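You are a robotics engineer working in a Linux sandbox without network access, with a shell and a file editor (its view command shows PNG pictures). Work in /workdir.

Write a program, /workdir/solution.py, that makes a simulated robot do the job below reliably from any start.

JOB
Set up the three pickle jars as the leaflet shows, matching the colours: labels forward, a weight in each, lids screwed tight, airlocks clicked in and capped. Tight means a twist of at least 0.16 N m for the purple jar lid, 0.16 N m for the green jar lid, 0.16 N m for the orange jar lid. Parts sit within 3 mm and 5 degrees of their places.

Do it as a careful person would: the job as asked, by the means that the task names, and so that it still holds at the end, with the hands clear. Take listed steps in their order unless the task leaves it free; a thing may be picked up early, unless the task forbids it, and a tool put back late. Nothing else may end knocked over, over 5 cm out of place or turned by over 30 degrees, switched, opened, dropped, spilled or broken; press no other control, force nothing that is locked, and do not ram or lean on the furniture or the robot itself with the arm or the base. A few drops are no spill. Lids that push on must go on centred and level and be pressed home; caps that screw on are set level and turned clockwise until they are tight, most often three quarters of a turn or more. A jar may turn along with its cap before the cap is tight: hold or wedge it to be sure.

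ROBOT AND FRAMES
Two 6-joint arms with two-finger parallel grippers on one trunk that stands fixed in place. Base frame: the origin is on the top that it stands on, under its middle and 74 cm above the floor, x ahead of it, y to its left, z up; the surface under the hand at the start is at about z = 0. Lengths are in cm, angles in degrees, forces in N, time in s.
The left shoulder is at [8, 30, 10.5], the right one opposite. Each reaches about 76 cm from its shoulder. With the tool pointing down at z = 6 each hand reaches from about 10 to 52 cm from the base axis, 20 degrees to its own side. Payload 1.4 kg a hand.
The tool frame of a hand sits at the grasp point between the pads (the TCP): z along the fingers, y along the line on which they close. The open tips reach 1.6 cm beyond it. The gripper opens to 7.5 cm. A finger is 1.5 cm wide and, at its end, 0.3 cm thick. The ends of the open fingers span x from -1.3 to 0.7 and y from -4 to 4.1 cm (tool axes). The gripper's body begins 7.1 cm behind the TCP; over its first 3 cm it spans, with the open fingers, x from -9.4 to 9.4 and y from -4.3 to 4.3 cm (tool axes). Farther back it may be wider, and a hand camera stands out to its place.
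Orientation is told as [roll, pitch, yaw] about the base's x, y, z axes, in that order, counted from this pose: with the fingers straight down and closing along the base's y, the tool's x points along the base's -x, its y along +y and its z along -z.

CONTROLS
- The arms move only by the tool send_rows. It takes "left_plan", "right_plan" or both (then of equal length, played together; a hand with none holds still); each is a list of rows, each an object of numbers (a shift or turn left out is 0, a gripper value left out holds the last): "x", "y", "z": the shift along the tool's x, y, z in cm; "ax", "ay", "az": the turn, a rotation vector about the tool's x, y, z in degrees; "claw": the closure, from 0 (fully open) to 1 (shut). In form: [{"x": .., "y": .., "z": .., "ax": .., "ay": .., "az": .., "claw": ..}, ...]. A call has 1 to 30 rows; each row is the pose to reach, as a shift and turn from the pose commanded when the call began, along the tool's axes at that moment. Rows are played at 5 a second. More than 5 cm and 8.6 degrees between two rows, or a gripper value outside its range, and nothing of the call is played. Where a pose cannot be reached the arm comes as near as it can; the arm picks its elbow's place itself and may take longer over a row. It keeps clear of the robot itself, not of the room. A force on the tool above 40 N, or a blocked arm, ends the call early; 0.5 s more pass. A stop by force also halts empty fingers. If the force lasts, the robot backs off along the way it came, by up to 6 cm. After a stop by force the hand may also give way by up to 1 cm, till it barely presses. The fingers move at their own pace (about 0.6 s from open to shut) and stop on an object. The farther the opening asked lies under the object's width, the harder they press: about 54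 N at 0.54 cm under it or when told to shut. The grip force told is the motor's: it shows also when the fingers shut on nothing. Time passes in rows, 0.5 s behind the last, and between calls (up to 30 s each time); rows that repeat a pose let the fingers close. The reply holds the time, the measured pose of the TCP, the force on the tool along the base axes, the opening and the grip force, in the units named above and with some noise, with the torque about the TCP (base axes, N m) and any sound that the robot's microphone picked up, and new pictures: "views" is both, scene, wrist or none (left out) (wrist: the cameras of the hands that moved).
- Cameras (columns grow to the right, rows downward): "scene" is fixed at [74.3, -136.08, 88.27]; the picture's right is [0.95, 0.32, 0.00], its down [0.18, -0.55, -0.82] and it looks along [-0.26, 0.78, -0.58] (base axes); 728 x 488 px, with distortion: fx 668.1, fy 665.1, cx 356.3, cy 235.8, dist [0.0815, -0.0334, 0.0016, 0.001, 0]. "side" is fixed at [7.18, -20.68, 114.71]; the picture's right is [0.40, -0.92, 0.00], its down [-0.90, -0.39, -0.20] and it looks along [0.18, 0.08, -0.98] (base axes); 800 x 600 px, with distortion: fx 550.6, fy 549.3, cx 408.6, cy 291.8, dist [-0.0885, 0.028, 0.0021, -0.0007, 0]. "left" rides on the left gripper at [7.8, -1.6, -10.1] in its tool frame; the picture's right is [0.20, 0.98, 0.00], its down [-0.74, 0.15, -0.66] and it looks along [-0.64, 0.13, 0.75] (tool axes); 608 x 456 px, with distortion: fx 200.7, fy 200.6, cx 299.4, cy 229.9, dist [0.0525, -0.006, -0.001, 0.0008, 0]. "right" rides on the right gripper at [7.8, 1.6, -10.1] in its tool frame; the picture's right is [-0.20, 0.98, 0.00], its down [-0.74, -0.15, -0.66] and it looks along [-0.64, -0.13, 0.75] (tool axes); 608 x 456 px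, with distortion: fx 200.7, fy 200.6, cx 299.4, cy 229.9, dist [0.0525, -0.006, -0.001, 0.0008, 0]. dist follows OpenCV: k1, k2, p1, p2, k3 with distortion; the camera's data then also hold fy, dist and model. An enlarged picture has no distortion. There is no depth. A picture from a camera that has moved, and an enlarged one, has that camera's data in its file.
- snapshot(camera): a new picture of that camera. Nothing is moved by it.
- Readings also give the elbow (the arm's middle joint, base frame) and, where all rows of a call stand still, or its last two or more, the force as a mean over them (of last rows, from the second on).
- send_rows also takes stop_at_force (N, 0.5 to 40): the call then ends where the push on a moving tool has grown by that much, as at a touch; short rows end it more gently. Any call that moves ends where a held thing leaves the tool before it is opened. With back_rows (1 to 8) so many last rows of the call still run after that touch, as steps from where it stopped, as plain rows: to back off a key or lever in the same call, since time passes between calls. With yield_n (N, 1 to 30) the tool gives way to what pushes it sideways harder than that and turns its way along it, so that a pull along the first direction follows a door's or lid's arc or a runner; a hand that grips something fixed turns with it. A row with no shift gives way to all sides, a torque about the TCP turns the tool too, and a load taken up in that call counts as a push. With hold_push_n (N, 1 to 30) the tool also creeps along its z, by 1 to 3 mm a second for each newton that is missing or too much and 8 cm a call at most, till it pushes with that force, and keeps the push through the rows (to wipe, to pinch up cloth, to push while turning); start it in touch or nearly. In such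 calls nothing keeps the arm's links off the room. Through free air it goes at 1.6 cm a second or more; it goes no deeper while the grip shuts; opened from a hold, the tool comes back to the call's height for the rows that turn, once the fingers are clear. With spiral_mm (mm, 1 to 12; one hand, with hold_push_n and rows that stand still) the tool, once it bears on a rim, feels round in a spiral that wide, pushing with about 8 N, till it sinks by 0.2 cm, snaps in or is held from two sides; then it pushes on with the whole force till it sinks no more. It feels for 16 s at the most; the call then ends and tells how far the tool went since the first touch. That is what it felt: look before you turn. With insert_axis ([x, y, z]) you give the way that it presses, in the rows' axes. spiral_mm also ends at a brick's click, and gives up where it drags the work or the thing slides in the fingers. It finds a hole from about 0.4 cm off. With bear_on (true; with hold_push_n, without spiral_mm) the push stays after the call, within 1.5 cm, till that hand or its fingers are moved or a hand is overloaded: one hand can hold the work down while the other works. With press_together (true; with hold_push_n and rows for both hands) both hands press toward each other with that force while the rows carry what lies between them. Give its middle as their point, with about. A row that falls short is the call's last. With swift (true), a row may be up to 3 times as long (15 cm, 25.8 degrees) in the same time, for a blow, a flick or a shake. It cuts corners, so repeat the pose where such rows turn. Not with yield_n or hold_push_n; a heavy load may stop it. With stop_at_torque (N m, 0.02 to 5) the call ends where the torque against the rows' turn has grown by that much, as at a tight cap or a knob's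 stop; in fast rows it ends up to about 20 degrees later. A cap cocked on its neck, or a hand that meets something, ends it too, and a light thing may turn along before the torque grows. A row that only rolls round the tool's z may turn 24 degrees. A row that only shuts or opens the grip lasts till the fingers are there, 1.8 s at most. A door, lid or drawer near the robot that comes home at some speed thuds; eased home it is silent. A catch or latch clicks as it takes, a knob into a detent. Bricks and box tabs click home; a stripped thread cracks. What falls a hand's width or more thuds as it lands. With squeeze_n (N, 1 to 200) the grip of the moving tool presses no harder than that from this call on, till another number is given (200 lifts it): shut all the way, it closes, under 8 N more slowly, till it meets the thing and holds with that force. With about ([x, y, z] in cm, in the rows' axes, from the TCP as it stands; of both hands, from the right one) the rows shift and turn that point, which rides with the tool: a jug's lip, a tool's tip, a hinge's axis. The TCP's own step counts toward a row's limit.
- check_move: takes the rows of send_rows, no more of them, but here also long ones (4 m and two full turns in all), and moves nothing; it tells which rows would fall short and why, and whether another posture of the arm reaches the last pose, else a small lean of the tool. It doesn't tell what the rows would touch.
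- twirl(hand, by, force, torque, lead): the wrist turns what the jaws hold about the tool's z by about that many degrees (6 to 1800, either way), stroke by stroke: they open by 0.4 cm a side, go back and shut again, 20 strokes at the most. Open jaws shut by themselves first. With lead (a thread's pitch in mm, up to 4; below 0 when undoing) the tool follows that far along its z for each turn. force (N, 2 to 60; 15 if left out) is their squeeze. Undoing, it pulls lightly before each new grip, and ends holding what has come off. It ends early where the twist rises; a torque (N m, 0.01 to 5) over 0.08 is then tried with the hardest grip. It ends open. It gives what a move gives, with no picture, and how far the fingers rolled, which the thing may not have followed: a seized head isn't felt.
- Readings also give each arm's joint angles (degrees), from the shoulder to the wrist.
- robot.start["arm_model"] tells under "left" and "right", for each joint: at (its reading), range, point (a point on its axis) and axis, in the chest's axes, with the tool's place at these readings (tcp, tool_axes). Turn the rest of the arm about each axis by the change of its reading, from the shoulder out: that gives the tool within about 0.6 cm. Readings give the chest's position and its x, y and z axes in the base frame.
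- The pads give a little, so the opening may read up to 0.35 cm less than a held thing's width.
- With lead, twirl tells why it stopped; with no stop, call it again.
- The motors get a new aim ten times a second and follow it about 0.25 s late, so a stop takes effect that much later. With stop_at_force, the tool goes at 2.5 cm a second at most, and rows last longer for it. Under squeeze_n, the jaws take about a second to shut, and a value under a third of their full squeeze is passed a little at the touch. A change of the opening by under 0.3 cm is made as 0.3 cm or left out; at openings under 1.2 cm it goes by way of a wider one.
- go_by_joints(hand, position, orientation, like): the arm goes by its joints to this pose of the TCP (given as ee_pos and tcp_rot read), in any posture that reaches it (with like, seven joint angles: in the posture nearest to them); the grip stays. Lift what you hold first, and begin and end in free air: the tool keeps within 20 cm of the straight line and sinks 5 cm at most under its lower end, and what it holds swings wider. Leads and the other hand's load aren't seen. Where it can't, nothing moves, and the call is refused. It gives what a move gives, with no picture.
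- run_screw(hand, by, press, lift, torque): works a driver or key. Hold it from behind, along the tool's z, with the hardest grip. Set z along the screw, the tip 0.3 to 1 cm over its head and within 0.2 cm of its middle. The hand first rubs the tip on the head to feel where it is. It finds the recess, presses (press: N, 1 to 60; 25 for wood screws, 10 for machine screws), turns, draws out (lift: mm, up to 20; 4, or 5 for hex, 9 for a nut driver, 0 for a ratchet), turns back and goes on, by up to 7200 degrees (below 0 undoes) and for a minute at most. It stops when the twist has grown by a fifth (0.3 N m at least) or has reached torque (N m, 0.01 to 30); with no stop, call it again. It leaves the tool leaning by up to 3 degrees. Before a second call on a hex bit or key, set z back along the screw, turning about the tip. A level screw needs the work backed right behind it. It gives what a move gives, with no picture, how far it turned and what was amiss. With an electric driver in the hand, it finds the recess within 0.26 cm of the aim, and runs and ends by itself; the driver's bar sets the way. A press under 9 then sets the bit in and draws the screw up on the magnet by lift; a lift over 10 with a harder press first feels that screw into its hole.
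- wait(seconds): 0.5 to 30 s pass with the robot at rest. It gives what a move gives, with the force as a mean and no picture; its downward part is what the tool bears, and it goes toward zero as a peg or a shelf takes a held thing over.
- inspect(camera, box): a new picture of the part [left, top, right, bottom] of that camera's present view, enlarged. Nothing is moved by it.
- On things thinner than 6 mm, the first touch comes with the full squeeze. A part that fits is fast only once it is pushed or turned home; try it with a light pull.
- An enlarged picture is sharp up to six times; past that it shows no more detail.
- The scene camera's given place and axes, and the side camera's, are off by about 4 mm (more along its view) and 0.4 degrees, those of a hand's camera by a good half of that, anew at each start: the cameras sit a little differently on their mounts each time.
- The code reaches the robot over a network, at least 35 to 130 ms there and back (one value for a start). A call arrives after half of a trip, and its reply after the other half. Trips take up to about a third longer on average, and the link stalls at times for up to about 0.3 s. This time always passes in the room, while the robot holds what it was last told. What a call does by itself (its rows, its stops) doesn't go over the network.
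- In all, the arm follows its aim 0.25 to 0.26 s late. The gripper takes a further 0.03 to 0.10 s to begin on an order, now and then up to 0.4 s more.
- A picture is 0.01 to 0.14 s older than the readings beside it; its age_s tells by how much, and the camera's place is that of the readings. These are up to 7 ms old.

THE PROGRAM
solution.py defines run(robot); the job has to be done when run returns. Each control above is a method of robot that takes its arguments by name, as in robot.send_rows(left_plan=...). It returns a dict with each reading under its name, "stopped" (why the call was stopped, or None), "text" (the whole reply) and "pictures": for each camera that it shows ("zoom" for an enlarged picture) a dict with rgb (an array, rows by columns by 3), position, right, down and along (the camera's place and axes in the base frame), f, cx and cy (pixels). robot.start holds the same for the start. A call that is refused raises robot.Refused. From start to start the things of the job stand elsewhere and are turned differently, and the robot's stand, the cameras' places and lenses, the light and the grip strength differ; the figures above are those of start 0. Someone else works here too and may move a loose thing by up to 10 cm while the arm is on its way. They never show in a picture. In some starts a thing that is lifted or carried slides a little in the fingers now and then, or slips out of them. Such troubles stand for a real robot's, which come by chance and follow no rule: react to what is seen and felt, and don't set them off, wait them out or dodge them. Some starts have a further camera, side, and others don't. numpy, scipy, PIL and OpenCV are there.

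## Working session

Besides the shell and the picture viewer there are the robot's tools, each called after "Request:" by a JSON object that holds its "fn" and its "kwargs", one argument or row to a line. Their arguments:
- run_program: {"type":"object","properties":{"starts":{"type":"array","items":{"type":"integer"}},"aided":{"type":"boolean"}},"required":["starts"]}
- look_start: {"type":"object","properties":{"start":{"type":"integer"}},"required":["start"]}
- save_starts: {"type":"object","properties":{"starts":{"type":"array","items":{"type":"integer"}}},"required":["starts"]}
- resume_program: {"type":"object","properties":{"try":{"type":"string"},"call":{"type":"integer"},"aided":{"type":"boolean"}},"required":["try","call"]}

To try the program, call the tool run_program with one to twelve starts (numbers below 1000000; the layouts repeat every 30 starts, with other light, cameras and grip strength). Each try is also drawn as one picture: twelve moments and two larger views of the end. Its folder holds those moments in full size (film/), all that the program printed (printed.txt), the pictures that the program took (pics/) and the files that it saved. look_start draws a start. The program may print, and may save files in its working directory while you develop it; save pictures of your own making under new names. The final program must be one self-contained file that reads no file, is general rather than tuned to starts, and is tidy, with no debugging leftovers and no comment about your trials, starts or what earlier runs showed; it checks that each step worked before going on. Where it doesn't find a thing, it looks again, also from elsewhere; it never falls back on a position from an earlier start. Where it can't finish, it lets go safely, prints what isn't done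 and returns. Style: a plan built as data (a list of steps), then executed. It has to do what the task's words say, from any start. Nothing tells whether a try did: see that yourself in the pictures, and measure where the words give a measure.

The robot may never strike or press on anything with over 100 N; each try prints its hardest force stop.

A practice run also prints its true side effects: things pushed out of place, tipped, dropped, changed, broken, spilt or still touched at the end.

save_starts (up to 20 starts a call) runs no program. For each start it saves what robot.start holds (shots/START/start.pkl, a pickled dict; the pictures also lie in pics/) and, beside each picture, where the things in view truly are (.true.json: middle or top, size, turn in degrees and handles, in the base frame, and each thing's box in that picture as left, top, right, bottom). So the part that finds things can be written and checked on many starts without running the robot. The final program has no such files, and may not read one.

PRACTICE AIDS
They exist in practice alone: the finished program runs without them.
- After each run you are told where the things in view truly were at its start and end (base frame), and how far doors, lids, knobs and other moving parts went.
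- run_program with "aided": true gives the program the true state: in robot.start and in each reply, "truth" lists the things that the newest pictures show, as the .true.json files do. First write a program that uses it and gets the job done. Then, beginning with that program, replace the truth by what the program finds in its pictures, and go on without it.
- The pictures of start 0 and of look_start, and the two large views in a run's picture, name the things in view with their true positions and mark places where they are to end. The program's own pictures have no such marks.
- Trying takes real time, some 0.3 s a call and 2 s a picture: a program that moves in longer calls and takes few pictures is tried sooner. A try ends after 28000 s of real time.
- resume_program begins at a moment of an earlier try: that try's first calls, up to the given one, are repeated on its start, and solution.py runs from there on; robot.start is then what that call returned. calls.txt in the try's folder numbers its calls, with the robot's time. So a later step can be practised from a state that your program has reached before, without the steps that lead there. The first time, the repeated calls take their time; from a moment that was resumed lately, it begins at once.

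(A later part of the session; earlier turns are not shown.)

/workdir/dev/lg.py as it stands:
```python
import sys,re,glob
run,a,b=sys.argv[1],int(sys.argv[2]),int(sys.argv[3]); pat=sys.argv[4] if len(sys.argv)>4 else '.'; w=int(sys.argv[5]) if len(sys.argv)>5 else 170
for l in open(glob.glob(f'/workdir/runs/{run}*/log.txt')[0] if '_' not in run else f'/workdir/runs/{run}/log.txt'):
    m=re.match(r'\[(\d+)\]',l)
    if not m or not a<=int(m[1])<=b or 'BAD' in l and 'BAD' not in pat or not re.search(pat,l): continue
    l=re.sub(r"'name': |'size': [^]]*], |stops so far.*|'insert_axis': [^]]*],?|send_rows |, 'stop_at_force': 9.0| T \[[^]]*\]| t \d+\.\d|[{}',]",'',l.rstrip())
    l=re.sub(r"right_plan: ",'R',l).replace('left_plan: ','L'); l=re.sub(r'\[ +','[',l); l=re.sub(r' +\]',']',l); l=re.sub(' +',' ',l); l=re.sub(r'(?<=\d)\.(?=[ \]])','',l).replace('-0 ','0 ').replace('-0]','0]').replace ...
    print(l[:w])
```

```bash
cd /workdir/dev && python lg.py 036_start73 0 2000 '^\[\d+\] *(>|<|!|  identify|.*Trouble|.*BAD|.*lose|.*search)' 210 | head -120; tail -3 ../runs/036_start73/printed.txt; cat harness.py | head -120
```

```text
[21] == search
[25] identify purple lid ok q 0.63 vis 1.00 [0.71 0.41 0.93 0] moved [-0.6 0.3 0 0 0 0] at [23.38 12.48 1.19] lean 0.0 err [0.58 0.38 -0.01] tilt 0 yaw -137.0 0 merit 0.33
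[27] identify green lid ok q 0.76 vis 1.00 [0.94 0.48 0.95 0] moved [-1 0.1 0 0 0 0] at [-0.63 15.51 1.2] lean 0.0 err [0.57 0.71 0] tilt 0 yaw -92.0 0 merit 0.41
[29] identify orange lid ok q 0.73 vis 1.00 [0.82 0.54 0.94 0] moved [0.3 0.3 0.1 0 0 0] at [34.71 8.12 1.26] lean 0.0 err [0.51 0.22 0.06] tilt 0 yaw 169.0 0 merit 0.39
[31] identify purple lid NO q 0.11 vis 1.00 [0.09 0.16 0 0] moved [0.2 0.4 0 0 0 0] at [61 -19.44 1.2] lean 0.0 err [38.2 -31.54 0] tilt 0 yaw -137.0 0 merit 0.21
[31] identify purple airlock ok q 0.51 vis 1.00 [0.92 0.79 0.75 0 0.06 0.71] moved [0 0.4 -0.3 -0.2 0.6 0] at [62.13 -17.76 1.48] lean 89.4 err [0.23 -0.26 -0.02] tilt 90 yaw 0.0 0 merit 0.21
[33] identify green jar ok q 0.63 vis 1.00 [0.44 0.71 0.79 0 0 0.08 0] moved [0 0.7 -0.1 0 -0.1 7.4] at [14.23 17.36 4.6] lean 0.1 err [0.83 0.46 -0.1] tilt 0 yaw 67.0 67 merit 0.21
[33] identify green lid NO q 0.22 vis 1.00 [0.23 0.27 0.03 0] moved [0.9 -0.2 0 0 0 0] at [17.71 16.8 1.21] lean 0.0 err [18.91 2 0.01] tilt 0 yaw -92.0 0 merit 0.21
[33] identify green airlock NO q 0.28 vis 1.00 [0.4 0.49 0.04 0.14 0.29 0.38] moved [-0.2 0.2 -0.5 1.4 3.1 -0.2] at [18.49 18.59 1.47] lean 86.9 err [-18.81 49.59 -0.03] tilt 90 yaw 134.0 166 merit 0.21
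[35] identify green airlock ok q 0.12 vis 1.00 [0 0 0 0 0 0.34] moved [-1 0.7 0 4.3 -3.1 0] at [38.04 -14.44 4.12] lean 5.3 err [0.74 16.56 2.62] tilt 90 yaw 134.0 -126 merit -0.36
[36] identify green airlock ok q 0.12 vis 1.00 [0 0 0 0 0 0.33] moved [0.8 0.7 0 -4.2 0.8 -2.1] at [34.43 -9.4 4.14] lean 4.3 err [-2.87 21.6 2.64] tilt 90 yaw 134.0 78 merit -0.36
[37] identify green airlock ok q 0.15 vis 1.00 [0 0 0 0 0 0.39] moved [-1.4 0.2 0 0.7 -3.9 -0.2] at [23.73 -0.36 4.13] lean 3.9 err [-13.57 30.64 2.63] tilt 90 yaw 134.0 -170 merit -0.35
[39] identify orange lid NO q 0.09 vis 1.00 [0.15 0.05 0 0] moved [-0.2 0.1 0 0 0 0] at [47.38 -10.52 1.2] lean 0.0 err [13.18 -18.42 0] tilt 0 yaw 169.0 0 merit 0.30
[39] identify orange airlock ok q 0.58 vis 1.00 [0.89 0.26 0.85 0.29 0.25 0.74] moved [0 0.4 -0.7 9.4 0.6 -0.8] at [48.02 -9.18 1.5] lean 89.5 err [0.32 -0.08 0] tilt 90 yaw -35.0 -36 merit 0.30
[41] identify purple jar ok q 0.64 vis 1.00 [0.35 0.62 0.78 0 0 0.3 0.01] moved [0.1 -0.2 -0.2 -0.1 0 7.3] at [16.58 4.01 4.51] lean 0.1 err [0.68 0.31 -0.19] tilt 0 yaw -156.0 22 merit 0.16
[41] identify purple lid NO q 0.27 vis 1.00 [0.29 0.3 0.12 0] moved [0.9 -0.2 0 0 0 0] at [19.69 2.4 1.22] lean 0.0 err [-3.11 -9.7 0.02] tilt 0 yaw -137.0 0 merit 0.16
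[41] identify purple airlock NO q 0.35 vis 1.00 [0.32 0.28 0.38 0.26 0.23 0.44] moved [-0.3 0.6 -0.2 1.1 5.2 0.7] at [18.57 2.29 1.47] lean 84.8 err [-43.33 19.79 -0.03] tilt 90 yaw 0.0 121 merit 0.16
[43] identify orange jar ok q 0.91 vis 0.91 [0.48 0.61 0.54 0 0 0.79 0.01] moved [0.4 0.3 -0.2 0 -0.1 17] at [3.98 -9.89 4.47] lean 0.1 err [0.38 0.51 -0.23] tilt 0 yaw -162.0 17 merit 0.36
[43] identify orange lid NO q 0.22 vis 1.00 [0.27 0.2 0.08 0] moved [-0.5 0.7 0 0 0 0] at [6.32 -12.31 1.2] lean 0.0 err [-27.88 -20.21 0] tilt 0 yaw 169.0 0 merit 0.36
[43] identify orange airlock NO q 0.25 vis 1.00 [0.39 0.42 0.12 0.1 0.2 0.34] moved [-0.1 0.7 -0.2 2.5 2.4 0.5] at [8.21 -11.3 1.48] lean 87.6 err [-39.49 -2.2 -0.02] tilt 90 yaw -35.0 122 merit 0.36
[45] identify weight ok q 0.20 vis 0.77 [0.25 0.07] moved [0.4 0.6 0 0 0 0] at [47.6 -67.16 1.22] lean 0.0 err [2.1 -32.26 0.02] tilt 0 yaw -150.0 0 merit -0.29
[45] identify cap NO q 0.20 vis 0.91 [0.23 0.16 0] moved [0.5 0.2 0 0 0 0] at [45.67 -65.17 0.8] lean 0.0 err [6.07 -24.17 0] tilt 0 yaw 69.0 0 merit -0.29
[46] identify weight ok q 0.39 vis 1.00 [0.28 0.67] moved [0.4 -0.3 0 0 0 0] at [34.35 -27.34 1.24] lean 0.0 err [-11.15 7.56 0.04] tilt 0 yaw -150.0 0 merit 0.11
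[47] identify weight ok q 0.32 vis 0.78 [0.34 0.28] moved [0.8 0.4 0 0 0 0] at [14.4 -17.79 1.23] lean 0.0 err [-31.1 17.11 0.03] tilt 0 yaw -150.0 0 merit -0.12
[47] identify cap NO q 0.37 vis 0.52 [0.41 0.33 0] moved [0.8 0.5 0 0 0 0] at [13.17 -16.49 0.8] lean 0.0 err [-19.53 10.41 0] tilt 0 yaw -53.0 0 merit -0.12
[48] identify weight ok q 0.28 vis 1.00 [0.25 0.35] moved [1.2 -0.8 0 0 0 0] at [30.4 -22.6 1.24] lean 0.0 err [-15.1 12.3 0.04] tilt 0 yaw -150.0 0 merit -0.11
[48] identify cap NO q 0.22 vis 1.00 [0.22 0.22 0] moved [1.1 -0.8 0 0 0 0] at [29.46 -22.24 0.81] lean 0.0 err [-3.24 4.66 0.01] tilt 0 yaw -53.0 0 merit -0.11
[49] identify weight ok q 0.19 vis 1.00 [0.21 0.16] moved [0.3 0.5 0 0 0 0] at [45.49 -64.95 1.22] lean 0.0 err [-0.01 -30.05 0.02] tilt 0 yaw -150.0 0 merit -0.24
[49] identify cap NO q 0.21 vis 0.93 [0.26 0.15 0] moved [0.4 0.3 0 0 0 0] at [45.59 -65.09 0.8] lean 0.0 err [5.99 -24.09 0] tilt 0 yaw 69.0 0 merit -0.24
[50] identify weight ok q 0.20 vis 1.00 [0.23 0.15] moved [-1.2 -0.3 0 0 0 0] at [16.75 -10.55 1.22] lean 0.0 err [-28.75 24.35 0.02] tilt 0 yaw -150.0 0 merit -0.25
[50] identify cap NO q 0.13 vis 1.00 [0.16 0.1 0] moved [-0.1 0.2 0 0 0 0] at [17.46 -9.57 0.8] lean 0.0 err [-15.24 17.33 0] tilt 0 yaw -53.0 0 merit -0.25
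[51] identify weight ok q 0.17 vis 1.00 [0.19 0.14] moved [0.3 0.2 0 0 0 0] at [43.51 -36.44 1.23] lean 0.0 err [-1.99 -1.54 0.03] tilt 0 yaw -150.0 0 merit -0.27
[51] identify cap NO q 0.19 vis 1.00 [0.2 0.17 0] moved [-0.2 -0.2 0 0 0 0] at [46.18 -40.37 0.8] lean 0.0 err [6.58 0.63 0] tilt 0 yaw 69.0 0 merit -0.27
[52] identify weight ok q 0.12 vis 1.00 [0.17 0] moved [0 0.2 0 0 0 0] at [54.02 -48.03 1.22] lean 0.0 err [8.52 -13.13 0.02] tilt 0 yaw -150.0 0 merit -0.36
[52] identify cap NO q 0.14 vis 1.00 [0.19 0.08 0] moved [0.2 -0.1 0 0 0 0] at [54.24 -48.3 0.8] lean 0.0 err [-6.66 -4.8 0] tilt 0 yaw -119.0 0 merit -0.36
[53] identify weight ok q 0.20 vis 1.00 [0.24 0.1] moved [-0.7 -0.4 0 0 0 0] at [37.9 -14.16 2.02] lean 0.0 err [-7.6 20.74 0.82] tilt 0 yaw -150.0 0 merit -0.27
[53] identify cap NO q 0.15 vis 1.00 [0.27 0 0] moved [-0.6 -0.5 0 0 0 0] at [38.02 -14.22 1.59] lean 0.0 err [5.32 12.68 0.79] tilt 0 yaw -53.0 0 merit -0.27
[54] identify weight ok q 0.17 vis 1.00 [0.22 0.03] moved [-0.6 0 0 0 0 0] at [30.48 -6.49 2.02] lean 0.0 err [-15.02 28.41 0.82] tilt 0 yaw -150.0 0 merit -0.32
[55] identify weight ok q 0.08 vis 0.74 [0.13 0] moved [0.9 0.9 0 0 0 0] at [28.06 -0.93 2.03] lean 0.0 err [-17.44 33.97 0.83] tilt 0 yaw -150.0 0 merit -0.38
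[55] identify cap NO q 0.00 vis 0.00 [0 0 0] moved [0 0 0 0 0 0] at [24.66 -0.35 1.6] lean 0.0 err [-8.04 26.55 0.8] tilt 0 yaw -53.0 0 merit -0.38
[57] identify weight ok q 0.21 vis 1.00 [0.22 0.18] moved [0.6 0.1 0 0 0 0] at [45.84 -65.28 1.23] lean 0.0 err [0.34 -30.38 0.03] tilt 0 yaw -150.0 0 merit -0.23
[57] identify cap NO q 0.21 vis 0.78 [0.26 0.15 0] moved [-0.6 0.1 0 0 0 0] at [46.58 -67.71 0.79] lean 0.0 err [6.98 -26.71 -0.01] tilt 0 yaw 69.0 0 merit -0.23
[58] identify weight ok q 0.22 vis 1.00 [0.24 0.16] moved [-1.3 -0.6 0 0 0 0] at [11.92 -5.58 1.21] lean 0.0 err [-33.58 29.32 0.01] tilt 0 yaw -150.0 0 merit -0.23
[58] identify cap NO q 0.15 vis 1.00 [0.2 0.1 0] moved [-0.1 0.1 0 0 0 0] at [11.9 -3.72 0.79] lean 0.0 err [-20.8 23.18 -0.01] tilt 0 yaw -53.0 0 merit -0.23
[59] identify weight ok q 0.29 vis 1.00 [0.28 0.34] moved [0.8 -0.4 0 0 0 0] at [30.37 -22.57 1.23] lean 0.0 err [-15.13 12.33 0.03] tilt 0 yaw -150.0 0 merit -0.10
[59] identify cap NO q 0.21 vis 1.00 [0.24 0.18 0] moved [0.6 -0.3 0 0 0 0] at [29.42 -22.07 0.81] lean 0.0 err [-3.28 4.83 0.01] tilt 0 yaw -53.0 0 merit -0.10
[61] identify green airlock ok q 0.55 vis 1.00 [0.94 0.94 0.51 0.01 0.3 0.82] moved [-0.2 0.1 -0.2 12.9 0.4 0.3] at [37.18 -31.18 1.3] lean 89.6 err [-0.12 -0.18 -0.2] tilt 90 yaw 134.0 133 merit 0.11
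[62] identify green airlock ok q 0.53 vis 0.96 [0.93 0.91 0.5 0 0.34 0.75] moved [-0.2 -0.9 -0.3 -16.7 0.8 0.9] at [37.17 -31.18 1.32] lean 89.4 err [-0.13 -0.18 -0.18] tilt 90 yaw 134.0 133 merit 0.10
[64] identify weight NO q 0.49 vis 0.90 [0.71 0.04] moved [-0.5 -0.4 0.3 0 0 0] at [32.71 -26.98 1.53] lean 0.0 err [-12.79 7.92 0.33] tilt 0 yaw -150.0 0 merit 0.24
[64] identify cap ok q 0.78 vis 0.89 [0.9 0.65 0] moved [0.6 -0.8 -0.2 0 0 0] at [32.6 -27.04 0.56] lean 0.0 err [-0.1 -0.14 -0.24] tilt 0 yaw -53.0 0 merit 0.24
[65] identify weight NO q 0.50 vis 1.00 [0.68 0.06] moved [-0.9 -0.3 -0.3 0 0 0] at [40.28 -41.68 0.89] lean 0.0 err [-5.22 -6.78 -0.31] tilt 0 yaw -150.0 0 merit 0.36
[65] identify cap ok q 0.87 vis 1.00 [0.93 0.8 0] moved [-1.5 0.5 0 0 0 0] at [39.31 -41.28 0.75] lean 0.0 err [-0.29 -0.28 -0.05] tilt 0 yaw 69.0 0 merit 0.36
[66] identify weight NO q 0.50 vis 1.00 [0.66 0.1] moved [-0.6 0.2 0 0 0 0] at [61.41 -44.38 1.23] lean 0.0 err [15.91 -9.48 0.03] tilt 0 yaw -150.0 0 merit 0.41
[66] identify cap ok q 0.89 vis 1.00 [0.9 0.88 0] moved [-2.1 0.9 -0.1 0 0 0] at [60.32 -44.09 0.71] lean 0.0 err [-0.58 -0.59 -0.09] tilt 0 yaw -119.0 0 merit 0.41
[67] identify weight ok q 0.82 vis 1.00 [0.81 0.85] moved [-0.1 -0.3 -0.4 0 0 0] at [45.48 -35.25 0.84] lean 0.0 err [-0.02 -0.35 -0.36] tilt 0 yaw -150.0 0 merit 0.41
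[68] identify weight ok q 0.78 vis 0.71 [0.88 0.63] moved [-1.7 -0.6 -0.1 0 0 0] at [69.91 -14.82 1.14] lean 0.0 err [-1.29 -1.22 -0.06] tilt 0 yaw 107.0 0 merit 0.25
[69] identify weight ok q 0.08 vis 1.00 [0.04 0.16] moved [0.2 -0.2 0.1 0 0 0] at [24.63 -57.96 1.33] lean 0.0 err [-20.87 -23.06 0.13] tilt 0 yaw -150.0 0 merit -0.30
[69] identify cap NO q 0.09 vis 0.92 [0.08 0.09 0] moved [0 0.7 -0.2 0 0 0] at [20.41 -52.7 0.61] lean 0.0 err [-19.19 -11.7 -0.19] tilt 0 yaw 69.0 0 merit -0.30
[70] identify weight ok q 0.07 vis 1.00 [0.03 0.16] moved [0.5 -0.3 0.2 0 0 0] at [23.28 -56.52 1.38] lean 0.0 err [-22.22 -21.62 0.18] tilt 0 yaw -150.0 0 merit -0.30
[70] identify cap NO q 0.09 vis 0.87 [0.09 0.09 0] moved [-0.3 0.7 -0.2 0 0 0] at [18.08 -50.25 0.62] lean 0.0 err [-21.52 -9.25 -0.18] tilt 0 yaw 69.0 0 merit -0.30
[71] identify weight ok q 0.08 vis 1.00 [0.05 0.17] moved [0.2 -0.2 0.1 0 0 0] at [25.38 -58.76 1.29] lean 0.0 err [-20.12 -23.86 0.09] tilt 0 yaw -150.0 0 merit -0.29
[71] identify cap NO q 0.10 vis 1.00 [0.09 0.11 0] moved [0.3 0.4 -0.1 0 0 0] at [30.74 -63.39 0.69] lean 0.0 err [-8.86 -22.39 -0.11] tilt 0 yaw 69.0 0 merit -0.29
[73] identify green airlock ok q 0.57 vis 1.00 [0.93 0.95 0.54 0 0.34 0.83] moved [-0.1 0.1 -0.1 -2 0.3 -0.1] at [37.37 -31.08 1.42] lean 89.7 err [0.07 -0.08 -0.08] tilt 90 yaw 134.0 133 merit 0.14
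[76] identify weight ok q 0.27 vis 0.56 [0.33 0.19] moved [-0.5 0.3 0 0 0 0] at [41.55 -35.54 1.22] lean 0.0 err [-3.95 -0.64 0.02] tilt 0 yaw -150.0 0 merit -0.19
[76] identify cap NO q 0.29 vis 0.57 [0.37 0.23 0] moved [0.6 0.1 0 0 0 0] at [43.43 -36.48 0.81] lean 0.0 err [3.83 4.52 0.01] tilt 0 yaw 69.0 0 merit -0.19
[77] identify weight NO q 0.61 vis 0.10 [0.61 0] moved [-0.3 0.9 0 0 0 0] at [56.1 -49.67 1.21] lean 0.0 err [10.6 -14.77 0.01] tilt 0 yaw -150.0 0 merit -1.00
[77] identify cap NO q 0.55 vis 0.14 [0.55 0 0] moved [-0.4 0.6 0 0 0 0] at [54.84 -48.79 0.79] lean 0.0 err [-6.06 -5.29 -0.01] tilt 0 yaw -119.0 0 merit -1.00
[78] identify weight ok q 0.30 vis 0.69 [0.35 0.24] moved [0.7 0.3 0 0 0 0] at [13.89 -17.05 1.23] lean 0.0 err [-31.61 17.85 0.03] tilt 0 yaw -150.0 0 merit -0.15
[78] identify cap NO q 0.29 vis 0.65 [0.29 0.28 0] moved [1.3 -0.3 0 0 0 0] at [13.74 -17.25 0.81] lean 0.0 err [-18.96 9.65 0.01] tilt 0 yaw -53.0 0 merit -0.15
[79] identify weight ok q 0.25 vis 0.55 [0.29 0.2] moved [-0.9 -0.1 0 0 0 0] at [41.53 -35.48 1.21] lean 0.0 err [-3.97 -0.58 0.01] tilt 0 yaw -150.0 0 merit -0.20
[79] identify cap NO q 0.27 vis 0.57 [0.36 0.2 0] moved [0.7 0.1 0 0 0 0] at [43.46 -36.52 0.81] lean 0.0 err [3.86 4.48 0.01] tilt 0 yaw 69.0 0 merit -0.20
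[80] identify weight ok q 0.25 vis 1.00 [0.2 0.36] moved [1.3 -0.8 0 0 0 0] at [30.47 -22.63 1.25] lean 0.0 err [-15.03 12.27 0.05] tilt 0 yaw -150.0 0 merit -0.12
[80] identify cap NO q 0.22 vis 1.00 [0.24 0.2 0] moved [1.1 -0.9 0 0 0 0] at [29.49 -22.25 0.81] lean 0.0 err [-3.21 4.65 0.01] tilt 0 yaw -53.0 0 merit -0.12
[81] identify weight ok q 0.20 vis 1.00 [0.24 0.1] moved [-0.9 -0.8 0 0 0 0] at [17.5 -11.41 1.22] lean 0.0 err [-28 23.49 0.02] tilt 0 yaw -150.0 0 merit -0.27
[81] identify cap NO q 0.14 vis 1.00 [0.18 0.09 0] moved [0 -0.3 0 0 0 0] at [21.22 -13.75 0.8] lean 0.0 err [-11.48 13.15 0] tilt 0 yaw -53.0 0 merit -0.27
[82] identify weight ok q 0.22 vis 1.00 [0.23 0.19] moved [-1.4 -0.4 0 0 0 0] at [15.02 -8.65 1.22] lean 0.0 err [-30.48 26.25 0.02] tilt 0 yaw -150.0 0 merit -0.22
[82] identify cap NO q 0.15 vis 1.00 [0.2 0.09 0] moved [0.2 -0.2 0 0 0 0] at [11.77 -3.6 0.81] lean 0.0 err [-20.93 23.3 0.01] tilt 0 yaw -53.0 0 merit -0.22
[83] identify weight ok q 0.21 vis 1.00 [0.22 0.19] moved [0.9 -0.7 0 0 0 0] at [30.09 -22.53 1.24] lean 0.0 err [-15.41 12.37 0.04] tilt 0 yaw -150.0 0 merit -0.22
[83] identify cap NO q 0.18 vis 1.00 [0.18 0.18 0] moved [0.9 -0.6 0 0 0 0] at [29.32 -22.04 0.81] lean 0.0 err [-3.38 4.86 0.01] tilt 0 yaw -53.0 0 merit -0.22
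[84] identify weight ok q 0.16 vis 1.00 [0.22 0.03] moved [-0.7 -0.4 0 0 0 0] at [37.9 -14.16 2.02] lean 0.0 err [-7.6 20.74 0.82] tilt 0 yaw -150.0 0 merit -0.32
[85] identify weight ok q 0.17 vis 1.00 [0.22 0.03] moved [-0.6 0.1 0 0 0 0] at [30.49 -6.48 2.02] lean 0.0 err [-15.01 28.42 0.82] tilt 0 yaw -150.0 0 merit -0.32
[86] identify weight ok q 0.02 vis 0.51 [0.04 0] moved [0 -0.5 0 0 0 0] at [25.63 -1.3 2.03] lean 0.0 err [-19.87 33.6 0.83] tilt 0 yaw -150.0 0 merit -0.41
[88] identify cap ok q 0.31 vis 1.00 [0.46 0.12 0] moved [1.1 0.1 0.1 0 0 0] at [36.31 22.74 0.88] lean 0.0 err [3.61 49.64 0.08] tilt 0 yaw -53.0 0 merit -0.27
[91] identify weight NO q 0.18 vis 1.00 [0.25 0] moved [0.8 -0.4 0 0 0 0] at [59.22 -53.01 1.24] lean 0.0 err [13.72 -18.11 0.04] tilt 0 yaw -150.0 0 merit -0.26
[91] identify cap ok q 0.24 vis 1.00 [0.27 0.2 0] moved [0.5 -0.1 0 0 0 0] at [58.07 -52.35 0.81] lean 0.0 err [-2.83 -8.85 0.01] tilt 0 yaw -119.0 0 merit -0.26
[92] identify weight NO q 0.24 vis 0.52 [0.28 0.17] moved [-0.9 0.4 0 0 0 0] at [41.49 -35.35 1.21] lean 0.0 err [-4.01 -0.45 0.01] tilt 0 yaw -150.0 0 merit -0.20
[92] identify cap ok q 0.31 vis 0.58 [0.39 0.25 0] moved [1.4 -0.7 0 0 0 0] at [43.42 -36.47 0.83] lean 0.0 err [3.82 4.53 0.03] tilt 0 yaw 69.0 0 merit -0.20
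[93] identify weight ok q 0.31 vis 0.87 [0.36 0.23] moved [0.9 0.1 0 0 0 0] at [14.93 -18.48 1.23] lean 0.0 err [-8.07 3.92 0.03] tilt 0 yaw -78.0 0 merit -0.15
[93] identify cap NO q 0.21 vis 0.90 [0.27 0.14 0] moved [0.5 0.6 0 0 0 0] at [14.93 -18.75 0.8] lean 0.0 err [-17.77 8.15 0] tilt 0 yaw -53.0 0 merit -0.15
[94] identify weight NO q 0.39 vis 0.42 [0.39 0] moved [-0.9 1.2 0 0 0 0] at [55.45 -72.17 1.2] lean 0.0 err [9.95 -37.27 0] tilt 0 yaw -150.0 0 merit -1.00
[94] identify cap NO q 0.37 vis 0.15 [0.37 0 0] moved [-0.6 0.1 0 0 0 0] at [56.65 -74.12 0.79] lean 0.0 err [-4.25 -30.62 -0.01] tilt 0 yaw -119.0 0 merit -1.00
[95] identify weight ok q 0.23 vis 0.55 [0.26 0.18] moved [-0.9 -0.1 0 0 0 0] at [41.52 -35.49 1.21] lean 0.0 err [-3.98 -0.59 0.01] tilt 0 yaw -150.0 0 merit -0.21
[95] identify cap NO q 0.26 vis 0.57 [0.36 0.18 0] moved [0.7 0 0 0 0 0] at [43.54 -36.61 0.81] lean 0.0 err [3.94 4.39 0.01] tilt 0 yaw 69.0 0 merit -0.21
[96] identify weight ok q 0.21 vis 1.00 [0.22 0.19] moved [1.3 -1.2 0 0 0 0] at [30.1 -22.55 1.24] lean 0.0 err [7.1 -0.15 0.04] tilt 0 yaw -78.0 0 merit -0.22
[96] identify cap NO q 0.23 vis 1.00 [0.25 0.2 0] moved [1.1 -0.8 0 0 0 0] at [29.46 -22.23 0.81] lean 0.0 err [-3.24 4.67 0.01] tilt 0 yaw -53.0 0 merit -0.22
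[97] identify weight ok q 0.11 vis 1.00 [0.14 0.03] moved [0.3 -0.1 0 0 0 0] at [21.48 -13.45 1.23] lean 0.0 err [-1.52 8.95 0.03] tilt 0 yaw -78.0 0 merit -0.35
[97] identify cap NO q 0.13 vis 1.00 [0.16 0.09 0] moved [-0.1 0.4 0 0 0 0] at [20.74 -13.01 0.8] lean 0.0 err [-11.96 13.89 0] tilt 0 yaw -53.0 0 merit -0.35
[98] identify weight ok q 0.32 vis 1.00 [0.23 0.53] moved [0.6 -1.2 0 0 0 0] at [54.17 -48.17 1.24] lean 0.0 err [8.67 -13.27 0.04] tilt 0 yaw -150.0 0 merit 0.00
[98] identify cap NO q 0.23 vis 1.00 [0.23 0.22 0] moved [-0.7 0.1 0 0 0 0] at [52.12 -46.11 0.79] lean 0.0 err [-8.78 -2.61 -0.01] tilt 0 yaw -119.0 0 merit 0.00
[99] identify weight ok q 0.18 vis 1.00 [0.23 0.04] moved [-0.7 -0.4 0 0 0 0] at [37.91 -14.16 2.02] lean 0.0 err [14.91 8.24 0.82] tilt 0 yaw -78.0 0 merit -0.31
[100] identify weight ok q 0.16 vis 1.00 [0.22 0.01] moved [-0.3 -0.3 0 0 0 0] at [30.79 -6.8 2.02] lean 0.0 err [7.79 15.6 0.82] tilt 0 yaw -78.0 0 merit -0.34
[100] identify cap NO q 0.11 vis 1.00 [0.19 0 0] moved [-0.2 0.2 0 0 0 0] at [30.9 -6.86 1.6] lean 0.0 err [-1.8 20.04 0.8] tilt 0 yaw -53.0 0 merit -0.34
[101] identify weight ok q 0.03 vis 0.70 [0.05 0] moved [-0.3 -0.2 0 0 0 0] at [26.32 -2.03 2.02] lean 0.0 err [3.32 20.37 0.82] tilt 0 yaw -78.0 0 merit -0.41
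[101] identify cap NO q 0.02 vis 0.64 [0.05 0 0] moved [0.2 -0.1 0 0 0 0] at [26.32 -1.97 1.6] lean 0.0 err [-6.38 24.93 0.8] tilt 0 yaw -53.0 0 merit -0.41
[103] identify weight NO q 0.55 vis 0.32 [0.55 0] moved [0.1 -0.2 0 0 0 0] at [34.51 36.8 1.22] lean 0.0 err [11.51 59.2 0.02] tilt 0 yaw -78.0 0 merit -1.00
[103] identify cap NO q 0.54 vis 0.23 [0.54 0 0] moved [-0.3 -1.3 0 0 0 0] at [34.52 36.94 0.77] lean 0.0 err [1.82 63.84 -0.03] tilt 0 yaw -53.0 0 merit -1.00
[104] identify weight NO q 0.00 vis 0.00 [0 0] moved [0 0 0 0 0 0] at [75.2 12.2 1.23] lean 0.0 err [4 25.8 0.03] tilt 0 yaw 107.0 0 merit -1.00
[104] identify cap NO q 0.00 vis 0.00 [0 0 0] moved [0 0 0 0 0 0] at [76.4 13 0.8] lean 0.0 err [15.5 56.5 0] tilt 0 yaw -119.0 0 merit -1.00
[105] identify weight NO q 0.27 vis 0.45 [0.27 0] moved [-0.9 1 0 0 0 0] at [69.95 10.38 1.22] lean 0.0 err [-1.25 23.98 0.02] tilt 0 yaw 107.0 0 merit -0.31
[105] identify cap ok q 0.18 vis 0.71 [0.19 0.16 0] moved [-0.6 1 0 0 0 0] at [67.81 9.22 0.8] lean 0.0 err [35.11 36.12 0] tilt 0 yaw -53.0 0 merit -0.31
[106] identify weight ok q 0.33 vis 1.00 [0.36 0.24] moved [0.2 -0.1 0 0 0 0] at [62.19 4.52 1.23] lean 0.0 err [-9.01 18.12 0.03] tilt 0 yaw 107.0 0 merit -0.14
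[106] identify cap NO q 0.24 vis 1.00 [0.34 0.11 0] moved [0.2 0.5 0 0 0 0] at [62.19 4.65 0.8] lean 0.0 err [29.49 31.55 0] tilt 0 yaw -53.0 0 merit -0.14
[107] identify weight NO q 0.00 vis 0.00 [0 0] moved [0 0 0 0 0 0] at [78.8 14.2 1.23] lean 0.0 err [7.6 27.8 0.03] tilt 0 yaw 107.0 0 merit -1.00
[107] identify cap NO q 0.00 vis 0.00 [0 0 0] moved [0 0 0 0 0 0] at [78.4 14.2 0.8] lean 0.0 err [17.5 57.7 0] tilt 0 yaw -119.0 0 merit -1.00
[108] identify weight NO q 0.00 vis 0.00 [0 0] moved [0 0 0 0 0 0] at [87.2 19.4 1.23] lean 0.0 err [16 33 0.03] tilt 0 yaw 107.0 0 merit -1.00
[108] identify cap NO q 0.00 vis 0.00 [0 0 0] moved [0 0 0 0 0 0] at [84.8 18.2 0.8] lean 0.0 err [23.9 61.7 0] tilt 0 yaw -119.0 0 merit -1.00
[109] identify cap ok q 0.20 vis 1.00 [0.13 0.31 0] moved [-0.4 -0.7 0 0 0 0] at [29.61 24.67 0.78] lean 0.0 err [-3.09 51.57 -0.02] tilt 0 yaw -53.0 0 merit -0.22
[116] identify weight ok q 0.20 vis 0.82 [0.26 0.06] moved [0.3 0.4 0 0 0 0] at [47.51 -66.64 1.22] lean 0.0 err [2.01 -31.74 0.02] tilt 0 yaw -150.0 0 merit -0.29
[116] identify cap NO q 0.23 vis 0.73 [0.32 0.1 0] moved [0.7 -0.1 0 0 0 0] at [47.49 -66.69 0.81] lean 0.0 err [-13.41 -23.19 0.01] tilt 0 yaw -119.0 0 merit -0.29
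[117] identify weight ok q 0.26 vis 0.55 [0.3 0.2] moved [-0.5 0.3 0 0 0 0] at [41.54 -35.53 1.22] lean 0.0 err [-3.96 -0.63 0.02] tilt 0 yaw -150.0 0 merit -0.19
- take the hands away
The job is not finished.
calls | 494 | t | 540.4 | cpu 347 | MB | 474 | 246: BAD weight 1.8 | 251: the cap is no longer where it was | 274: BAD weight 1.8 | 277: the weight is no longer where it was | 325: BAD weight 1.8 | 325: BAD weight 37.2 | 368: BAD weight 1.8 | 368: BAD weight 37.2 | 387: BAD weight 1.8 | 387: BAD weight 37.2 | 406: BAD weight 1.8 | 406: BAD weight 37.2 | 425: BAD weight 1.8 | 425: BAD weight 37.2
import sys, os, time, pickle, numpy as np, cv2
sys.path.insert(0,'/workdir/dev')
import jars as J, dbg
from PIL import Image
np.set_printoptions(precision=2,suppress=True,linewidth=220)
cv2.setNumThreads(1)
NAMES={'jar of cabbage':('jar','purple'),'jar of beans':('jar','green'),'jar of carrots':('jar','orange'),'pickle weight':('weight',None),'airlock cap':('cap',None),'leaflet':('leaflet',None),'airlock stand':('stand',None)}
for c in J.COLOURS: NAMES[c+' jar lid']=('lid',c); NAMES[c+' airlock']=('airlock',c)
def from_truth(t):
    k,c=NAMES[t['name']]; x,y,z=t['centre']
    if k=='airlock':
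        T=J.frame([x,y,z],t['yaw']*J.Z)@J.spin(J.Y,t['tilt'])@J.spin(J.Z,180)@J.frame(-3.35*J.Z)
    else: T=J.frame([x,y,t['foot_top_z'][0]],t['yaw']*J.Z)
    return J.Thing(k,c,T)
CAP=1700
class Capped(Exception): pass
class Proxy:
    def __init__(s,robot,n=0):
        s.robot=robot; s.start=robot.start; s.Refused=robot.Refused; s.n=n; s.truth=robot.start.get('truth') or []; s.log=open('log.txt','a'); s.last=None; s.last_t=0; s.B=None; s.all=list(s.truth)
    def say(s,*a):
        print(f'[{s.n}]',*a,file=s.log,flush=True)
    def __getattr__(s,name):
        f=getattr(s.robot,name)
        def call(**kw):
            if s.n>=CAP: raise Capped
            r=f(**kw); s.n+=1; s.last=r; s.last_t=r.get('t',s.last_t)
            if r.get('pictures') and r.get('truth'): s.watch(r['truth'])
            if r.get('pictures') and r.get('truth'): s.truth=r['truth']; s.all=s.truth+[t for t in s.all if not any(u['name']==t['name'] and (np.linalg.norm(np.subtract(u['centre'],t['centre']))<1 or t['name'] not in('pickle weight','airlock cap')) for u in s.truth)]
            extra=[l for l in r['text'].split('\n') if l and not l.startswith(('t:','left_','right_','chest','right joints allow','left joints allow','truth'))]
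            if name not in('snapshot','inspect'):
                h='left' if 'left_plan' in kw or kw.get('hand')=='left' else 'right'
                o={k:(v if not k.endswith('plan') else len(v)) for k,v in kw.items()}
                s.say(name,o,'t',r.get('t'),'pos',r.get(h+'_ee_pos'),'F',r.get(h+'_mean force') or r.get(h+'_contact_force'),'T',r.get(h+'_ft_torque'),'w',r.get(h+'_grip_width'),r.get(h+'_finger_force'),*(['STOP',r['stopped']] if r['stopped'] else []),*extra)
            return r
        return call
    def watch(s,truth):
        for t in truth:
            c=[u for u in s.all if u['name']==t['name']]
            if not c or 'centre' not in t: continue
            u=min(c,key=lambda u:np.linalg.norm(np.subtract(u['centre'],t['centre'])))
            d=np.linalg.norm(np.subtract(u['centre'],t['centre']))
            held=[a.held for a in getattr(s.B,'arms',{}).values() if a.held]
            if (d>0.05 or abs(u.get('tilt',0)-t.get('tilt',0))>1 or abs(J.wrapped(u['yaw']-t['yaw']))>2) and not any(NAMES.get(t['name'])==(h.kind,h.colour) and np.linalg.norm(h.middle[:2]-t['centre'][:2])<3 for h in held):
                s.say('   ~',t['name'],u['centre'],'->',t['centre'],'yaw',u['yaw'],t['yaw'],'tilt',t.get('tilt'))
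    def true(s,thing):
        c=[t for t in s.truth if NAMES.get(t['name'])==(thing.kind,thing.colour)]
        if not c: return None
        return min(c,key=lambda t:np.linalg.norm(np.array(t['centre'])-thing.middle))
def hook(P,save_views=True):
    of=J.fit
    os.makedirs('fits',exist_ok=True); cnt=[0]
    def fit(view,thing,start,freedom,reaches=(20,10,5,3)):
        f=of(view,thing,start,freedom,reaches)
        t=P.true(thing); cnt[0]+=1
        mid=J.place(f.pose)+f.pose[:3,2]*{'jar':4.7,'weight':1.225}.get(thing.kind,thing.shape.middle)
        P.say('  fit',thing,'q %.2f'%f.quality,'vis %.2f'%f.in_sight,'moved',J.between(start,f.pose),'at',mid,'lean %.1f'%J.lean(f.pose),*(['err',mid-t['centre'],'tilt',t['tilt'],'yaw',t['yaw'],'%.1f'%J.bearing(f.pose[:3,2 if thing.kind=='airlock' else 0])] if t else []))
        if save_views:
            im=dbg.draw(view,thing,start,k=1,col=(255,0,0)); im=dbg.draw(view,thing,f.pose,im,k=1)
            Image.fromarray(im).save(f'fits/{P.n:04d}_{cnt[0]:03d}_{thing.kind}.jpg',quality=90)
            v=J.View.__new__(J.View); v.__dict__.update(view.__dict__); v.image=np.clip(view.image,0,255).round().astype(np.uint8)
            pickle.dump((v,thing,start,freedom,reaches,t),open(f'fits/{P.n:04d}_{cnt[0]:03d}_{thing.kind}.pkl','wb'))
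        return f
    J.fit=fit
def link(B,P):
    B.robot=P
    if P: P.B=B
    for a in [*B.arms.values(),*getattr(B,'cameras',[])]: a.robot=P
def checkpoint(P,B,name,extra=None):
    link(B,None); pickle.dump((P.n,B,extra),open(f'cp_{name}.pkl','wb')); link(B,P)
    P.say('CHECKPOINT',name)
def restore(robot,path):
    n,B,extra=pickle.load(open(path,'rb')); P=Proxy(robot,n); link(B,P)
    return P,B,extra
def trace(P,cls,names):
    for name in names:
        def wrap(f,name):
            def g(s,*a,**k):
                def short(x):
                    if isinstance(x,J.Thing): return f'{x}@{x.middle}'
                    if isinstance(x,J.Arm): return x.hand
                    if isinstance(x,J.FixedCamera): return x.name
                    if isinstance(x,np.ndarray) and x.shape==(4,4): return str(J.place(x))
                    if isinstance(x,J.Move): return f'Move({x.arm.hand} cost {x.cost:.1f} {"final" if x.final else "via"} to {J.place(x.end)} tilts {180-J.lean(x.tools)})'
                    if isinstance(x,J.Drag): return f'Drag({x.arm.hand} cost {x.cost:.1f} gain {x.gain} tilt {180-J.lean(x.hook):.0f})'
                    if isinstance(x,np.ndarray): return f'arr{x.shape}' if x.size>3 else str(x)
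                    if isinstance(x,list): return str([short(y) for y in x])
                    return str(x)
                P.say('==',name,*map(short,a))
                try: return f(s,*a,**k)
                except J.Trouble as e: P.say('!!',name,e); raise
            g.__name__=name
            return g
        setattr(cls,name,wrap(getattr(cls,name),name))Traceback (most recent call last):
  File "/workdir/dev/lg.py", line 8, in <module>
    print(l[:w])
    ~~~~~^^^^^^^
BrokenPipeError: [Errno 32] Broken pipe
```

```bash
cd /workdir/dev && python lg.py 036_start73 100 500 '==|!!|~|BAD|merit 0\.|  measure' 190 | grep -v 'identify.* NO' | cut -c1-200 | head -70
```

```text
[203] identify weight ok q 0.23 vis 0.69 [0.2 0.75] moved [0.4 1.9 0 0 0 0] at [68.38 10.1 1.26] lean 0.0 err [-2.82 23.7 0.06] tilt 0 yaw 107.0 0 merit 0.06
[210] identify weight ok q 0.20 vis 0.56 [0.17 0.69] moved [1 1.7 0 0 0 0] at [68.58 8.32 1.25] lean 0.0 err [-2.62 21.92 0.05] tilt 0 yaw 107.0 0 merit 0.01
[246] identify weight ok q 0.80 vis 1.00 [0.92 0.52] moved [-0.1 -0.1 -0.3 0 0 0] at [23.09 -22.26 0.94] lean 0.0 err [0.09 0.14 -0.26] tilt 0 yaw -78.0 0 merit 0.24
[246] BAD weight [69.91 -14.82 1] pickle weight centre: [71.2 -13.6 1.2] yaw: 107.0 tilt: 0 foot_top_z: [0.0 2.5]
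[246] == set_upright
[246] == read_rack
[249] == lay_out
[249] == put_stand_back
[249] == put_in jar orange
[251] m cap NO q 0.37 vis 1.00 moved [-1.5 -0.4 0 0 0 0] at [37.8 -41.68 0.8] lean 0.0 err [-1.8 -0.68 0] tilt 0 yaw 69.0 0 scene
[251] == lose cap@[39.31 -41.28 0.8]
[251] !! lose the cap is no longer where it was
[251] !! put_in the cap is no longer where it was
[251] == recover
[254] == search
[274] identify cap ok q 0.85 vis 1.00 [0.9 0.78 0] moved [-1 0.3 0.1 0 0 0] at [39.45 -41.22 0.9] lean 0.0 err [-0.15 -0.22 0.1] tilt 0 yaw 69.0 0 merit 0.27
[274] BAD weight [69.91 -14.82 1] pickle weight centre: [71.2 -13.6 1.2] yaw: 107.0 tilt: 0 foot_top_z: [0.0 2.5]
[274] == set_upright
[274] == put_in jar orange
[276] m weight ok q 0.83 vis 0.83 moved [-0.3 0.4 0 0 0 0] at [45.23 -34.88 1.21] lean 0.0 err [-0.27 0.02 0.01] tilt 0 yaw -150.0 0 scene
[277] m weight NO q 0.44 vis 1.00 moved [-1 1.1 0 0 0 0] at [22.05 -21.18 1.22] lean 0.0 err [-0.95 1.22 0.02] tilt 0 yaw -78.0 0 scene
[277] == lose weight@[23.09 -22.26 1]
[277] !! lose the weight is no longer where it was
[277] !! put_in the weight is no longer where it was
[277] == recover
[279] == search
[293] identify cap ok q 0.50 vis 0.95 [0.36 0 0.69] moved [0 0.1 0 2.6 -1.7 0] at [92.85 14.62 1.89] lean 91.7 err [31.95 58.12 1.09] tilt 0 yaw -119.0 121 merit 0.07
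[298] identify weight ok q 0.46 vis 0.61 [0.39 0.65] moved [0.5 0.8 0.6 -1.2 -0.5 0.5] at [14.07 -16.55 1.24] lean 127.5 err [-31.43 18.35 0.04] tilt 0 yaw -150.0 44 merit 0.06
[325] identify weight ok q 0.63 vis 0.68 [0.61 0.65] moved [-0.6 0 -0.8 3.8 -2.6 -0.6] at [56.69 -70.47 1.23] lean 129.5 err [11.19 -35.57 0.03] tilt 0 yaw -150.0 -134 merit 0.14
[325] BAD weight [69.91 -14.82 1] pickle weight centre: [71.2 -13.6 1.2] yaw: 107.0 tilt: 0 foot_top_z: [0.0 2.5]
[325] BAD weight [56.8 -70.33 1.53] pickle weight centre: [45.5 -34.9 1.2] yaw: -150.0 tilt: 0 foot_top_z: [0.0 2.5]
[325] == set_upright
[327] m cap NO q 0.29 vis 1.00 moved [-1.5 -0.7 0 0 0 0] at [37.91 -41.9 0.9] lean 0.0 err [-1.69 -0.9 0.1] tilt 0 yaw 69.0 0 scene
[327] == lose cap@[39.45 -41.22 0.9]
[327] !! lose the cap is no longer where it was
[327] !! set_upright the cap is no longer where it was
[327] == recover
[329] == search
[333] identify weight ok q 0.52 vis 0.51 [0.42 0.72] moved [0.3 -0.6 0.6 -2.2 5.2 0.3] at [13.54 -15.87 1.25] lean 121.8 err [-9.46 6.53 0.05] tilt 0 yaw -78.0 15 merit 0.05
[338] identify weight ok q 0.39 vis 1.00 [0.26 0.68] moved [-0.1 0.6 0 -7 3.2 1.2] at [66 -62.76 1.23] lean 123.6 err [20.5 -27.86 0.03] tilt 0 yaw -150.0 -92 merit 0.07
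[343] identify weight ok q 0.55 vis 0.56 [0.51 0.6] moved [0.7 -0.5 1 1.4 2 -0.4] at [33.37 34.28 1.21] lean 125.0 err [10.37 56.68 0.01] tilt 0 yaw -78.0 -119 merit 0.05
[346] identify weight ok q 0.40 vis 1.00 [0.32 0.58] moved [-0.1 -0.3 -0.2 1.6 -3 -0.2] at [61.51 3.62 1.23] lean 130.0 err [-9.69 17.22 0.03] tilt 0 yaw 107.0 -60 merit 0.03
[368] identify cap ok q 0.84 vis 1.00 [0.91 0.76 0] moved [-1.3 1.4 0 0 0 0] at [39.45 -41.24 0.78] lean 0.0 err [-0.15 -0.24 -0.02] tilt 0 yaw 69.0 0 merit 0.27
[368] BAD weight [69.91 -14.82 1] pickle weight centre: [71.2 -13.6 1.2] yaw: 107.0 tilt: 0 foot_top_z: [0.0 2.5]
[368] BAD weight [56.8 -70.33 1.53] pickle weight centre: [45.5 -34.9 1.2] yaw: -150.0 tilt: 0 foot_top_z: [0.0 2.5]
[368] == set_upright
[370] m weight ok q 0.84 vis 0.83 moved [0 0 0 0 0 0] at [45.23 -34.88 1.21] lean 0.0 err [-0.27 0.02 0.01] tilt 0 yaw -150.0 0 scene
[371] m cap NO q 0.35 vis 1.00 moved [0 -1.8 0.5 -13.3 -0.4 0.5] at [38.15 -42.29 2.19] lean 93.5 err [-1.45 -1.29 1.39] tilt 0 yaw 69.0 131 scene
[371] == lose cap@[39.4 -41.17 2.18]
[371] !! lose the cap is no longer where it was
[371] !! set_upright the cap is no longer where it was
[371] == recover
[373] == search
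[377] identify weight ok q 0.46 vis 0.60 [0.39 0.63] moved [0.5 0.8 0.6 1.5 -0.1 0] at [14.04 -16.5 1.24] lean 127.1 err [-8.96 5.9 0.04] tilt 0 yaw -78.0 45 merit 0.05
[387] identify cap ok q 0.84 vis 1.00 [0.9 0.77 0] moved [-0.6 0.6 0 0 0 0] at [39.45 -41.21 0.79] lean 0.0 err [-0.15 -0.21 -0.01] tilt 0 yaw 69.0 0 merit 0.21
[387] BAD weight [69.91 -14.82 1] pickle weight centre: [71.2 -13.6 1.2] yaw: 107.0 tilt: 0 foot_top_z: [0.0 2.5]
[387] BAD weight [56.8 -70.33 1.53] pickle weight centre: [45.5 -34.9 1.2] yaw: -150.0 tilt: 0 foot_top_z: [0.0 2.5]
[387] == set_upright
[389] m weight ok q 0.85 vis 0.83 moved [0 0 0 0 0 0] at [45.23 -34.87 1.21] lean 0.0 err [-0.27 0.03 0.01] tilt 0 yaw -150.0 0 scene
[390] m cap NO q 0.37 vis 1.00 moved [-0.1 -2.4 -0.5 -21.1 1.7 0.8] at [38.79 -43.2 2.17] lean 91.4 err [-0.81 -2.2 1.37] tilt 0 yaw 69.0 104 scene
[390] == lose cap@[39.42 -41.16 2.17]
[390] !! lose the cap is no longer where it was
[390] !! set_upright the cap is no longer where it was
[390] == recover
[392] == search
[396] identify weight ok q 0.50 vis 0.63 [0.43 0.68] moved [0.5 0.9 0.6 -0.8 -0.3 0.5] at [14.15 -16.61 1.24] lean 127.3 err [-8.85 5.79 0.04] tilt 0 yaw -78.0 44 merit 0.08
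[406] identify cap ok q 0.84 vis 1.00 [0.9 0.77 0] moved [-0.5 0.6 0 0 0 0] at [39.46 -41.21 0.79] lean 0.0 err [-0.14 -0.21 -0.01] tilt 0 yaw 69.0 0 merit 0.21
[406] BAD weight [69.91 -14.82 1] pickle weight centre: [71.2 -13.6 1.2] yaw: 107.0 tilt: 0 foot_top_z: [0.0 2.5]
[406] BAD weight [56.8 -70.33 1.53] pickle weight centre: [45.5 -34.9 1.2] yaw: -150.0 tilt: 0 foot_top_z: [0.0 2.5]
[406] == set_upright
```

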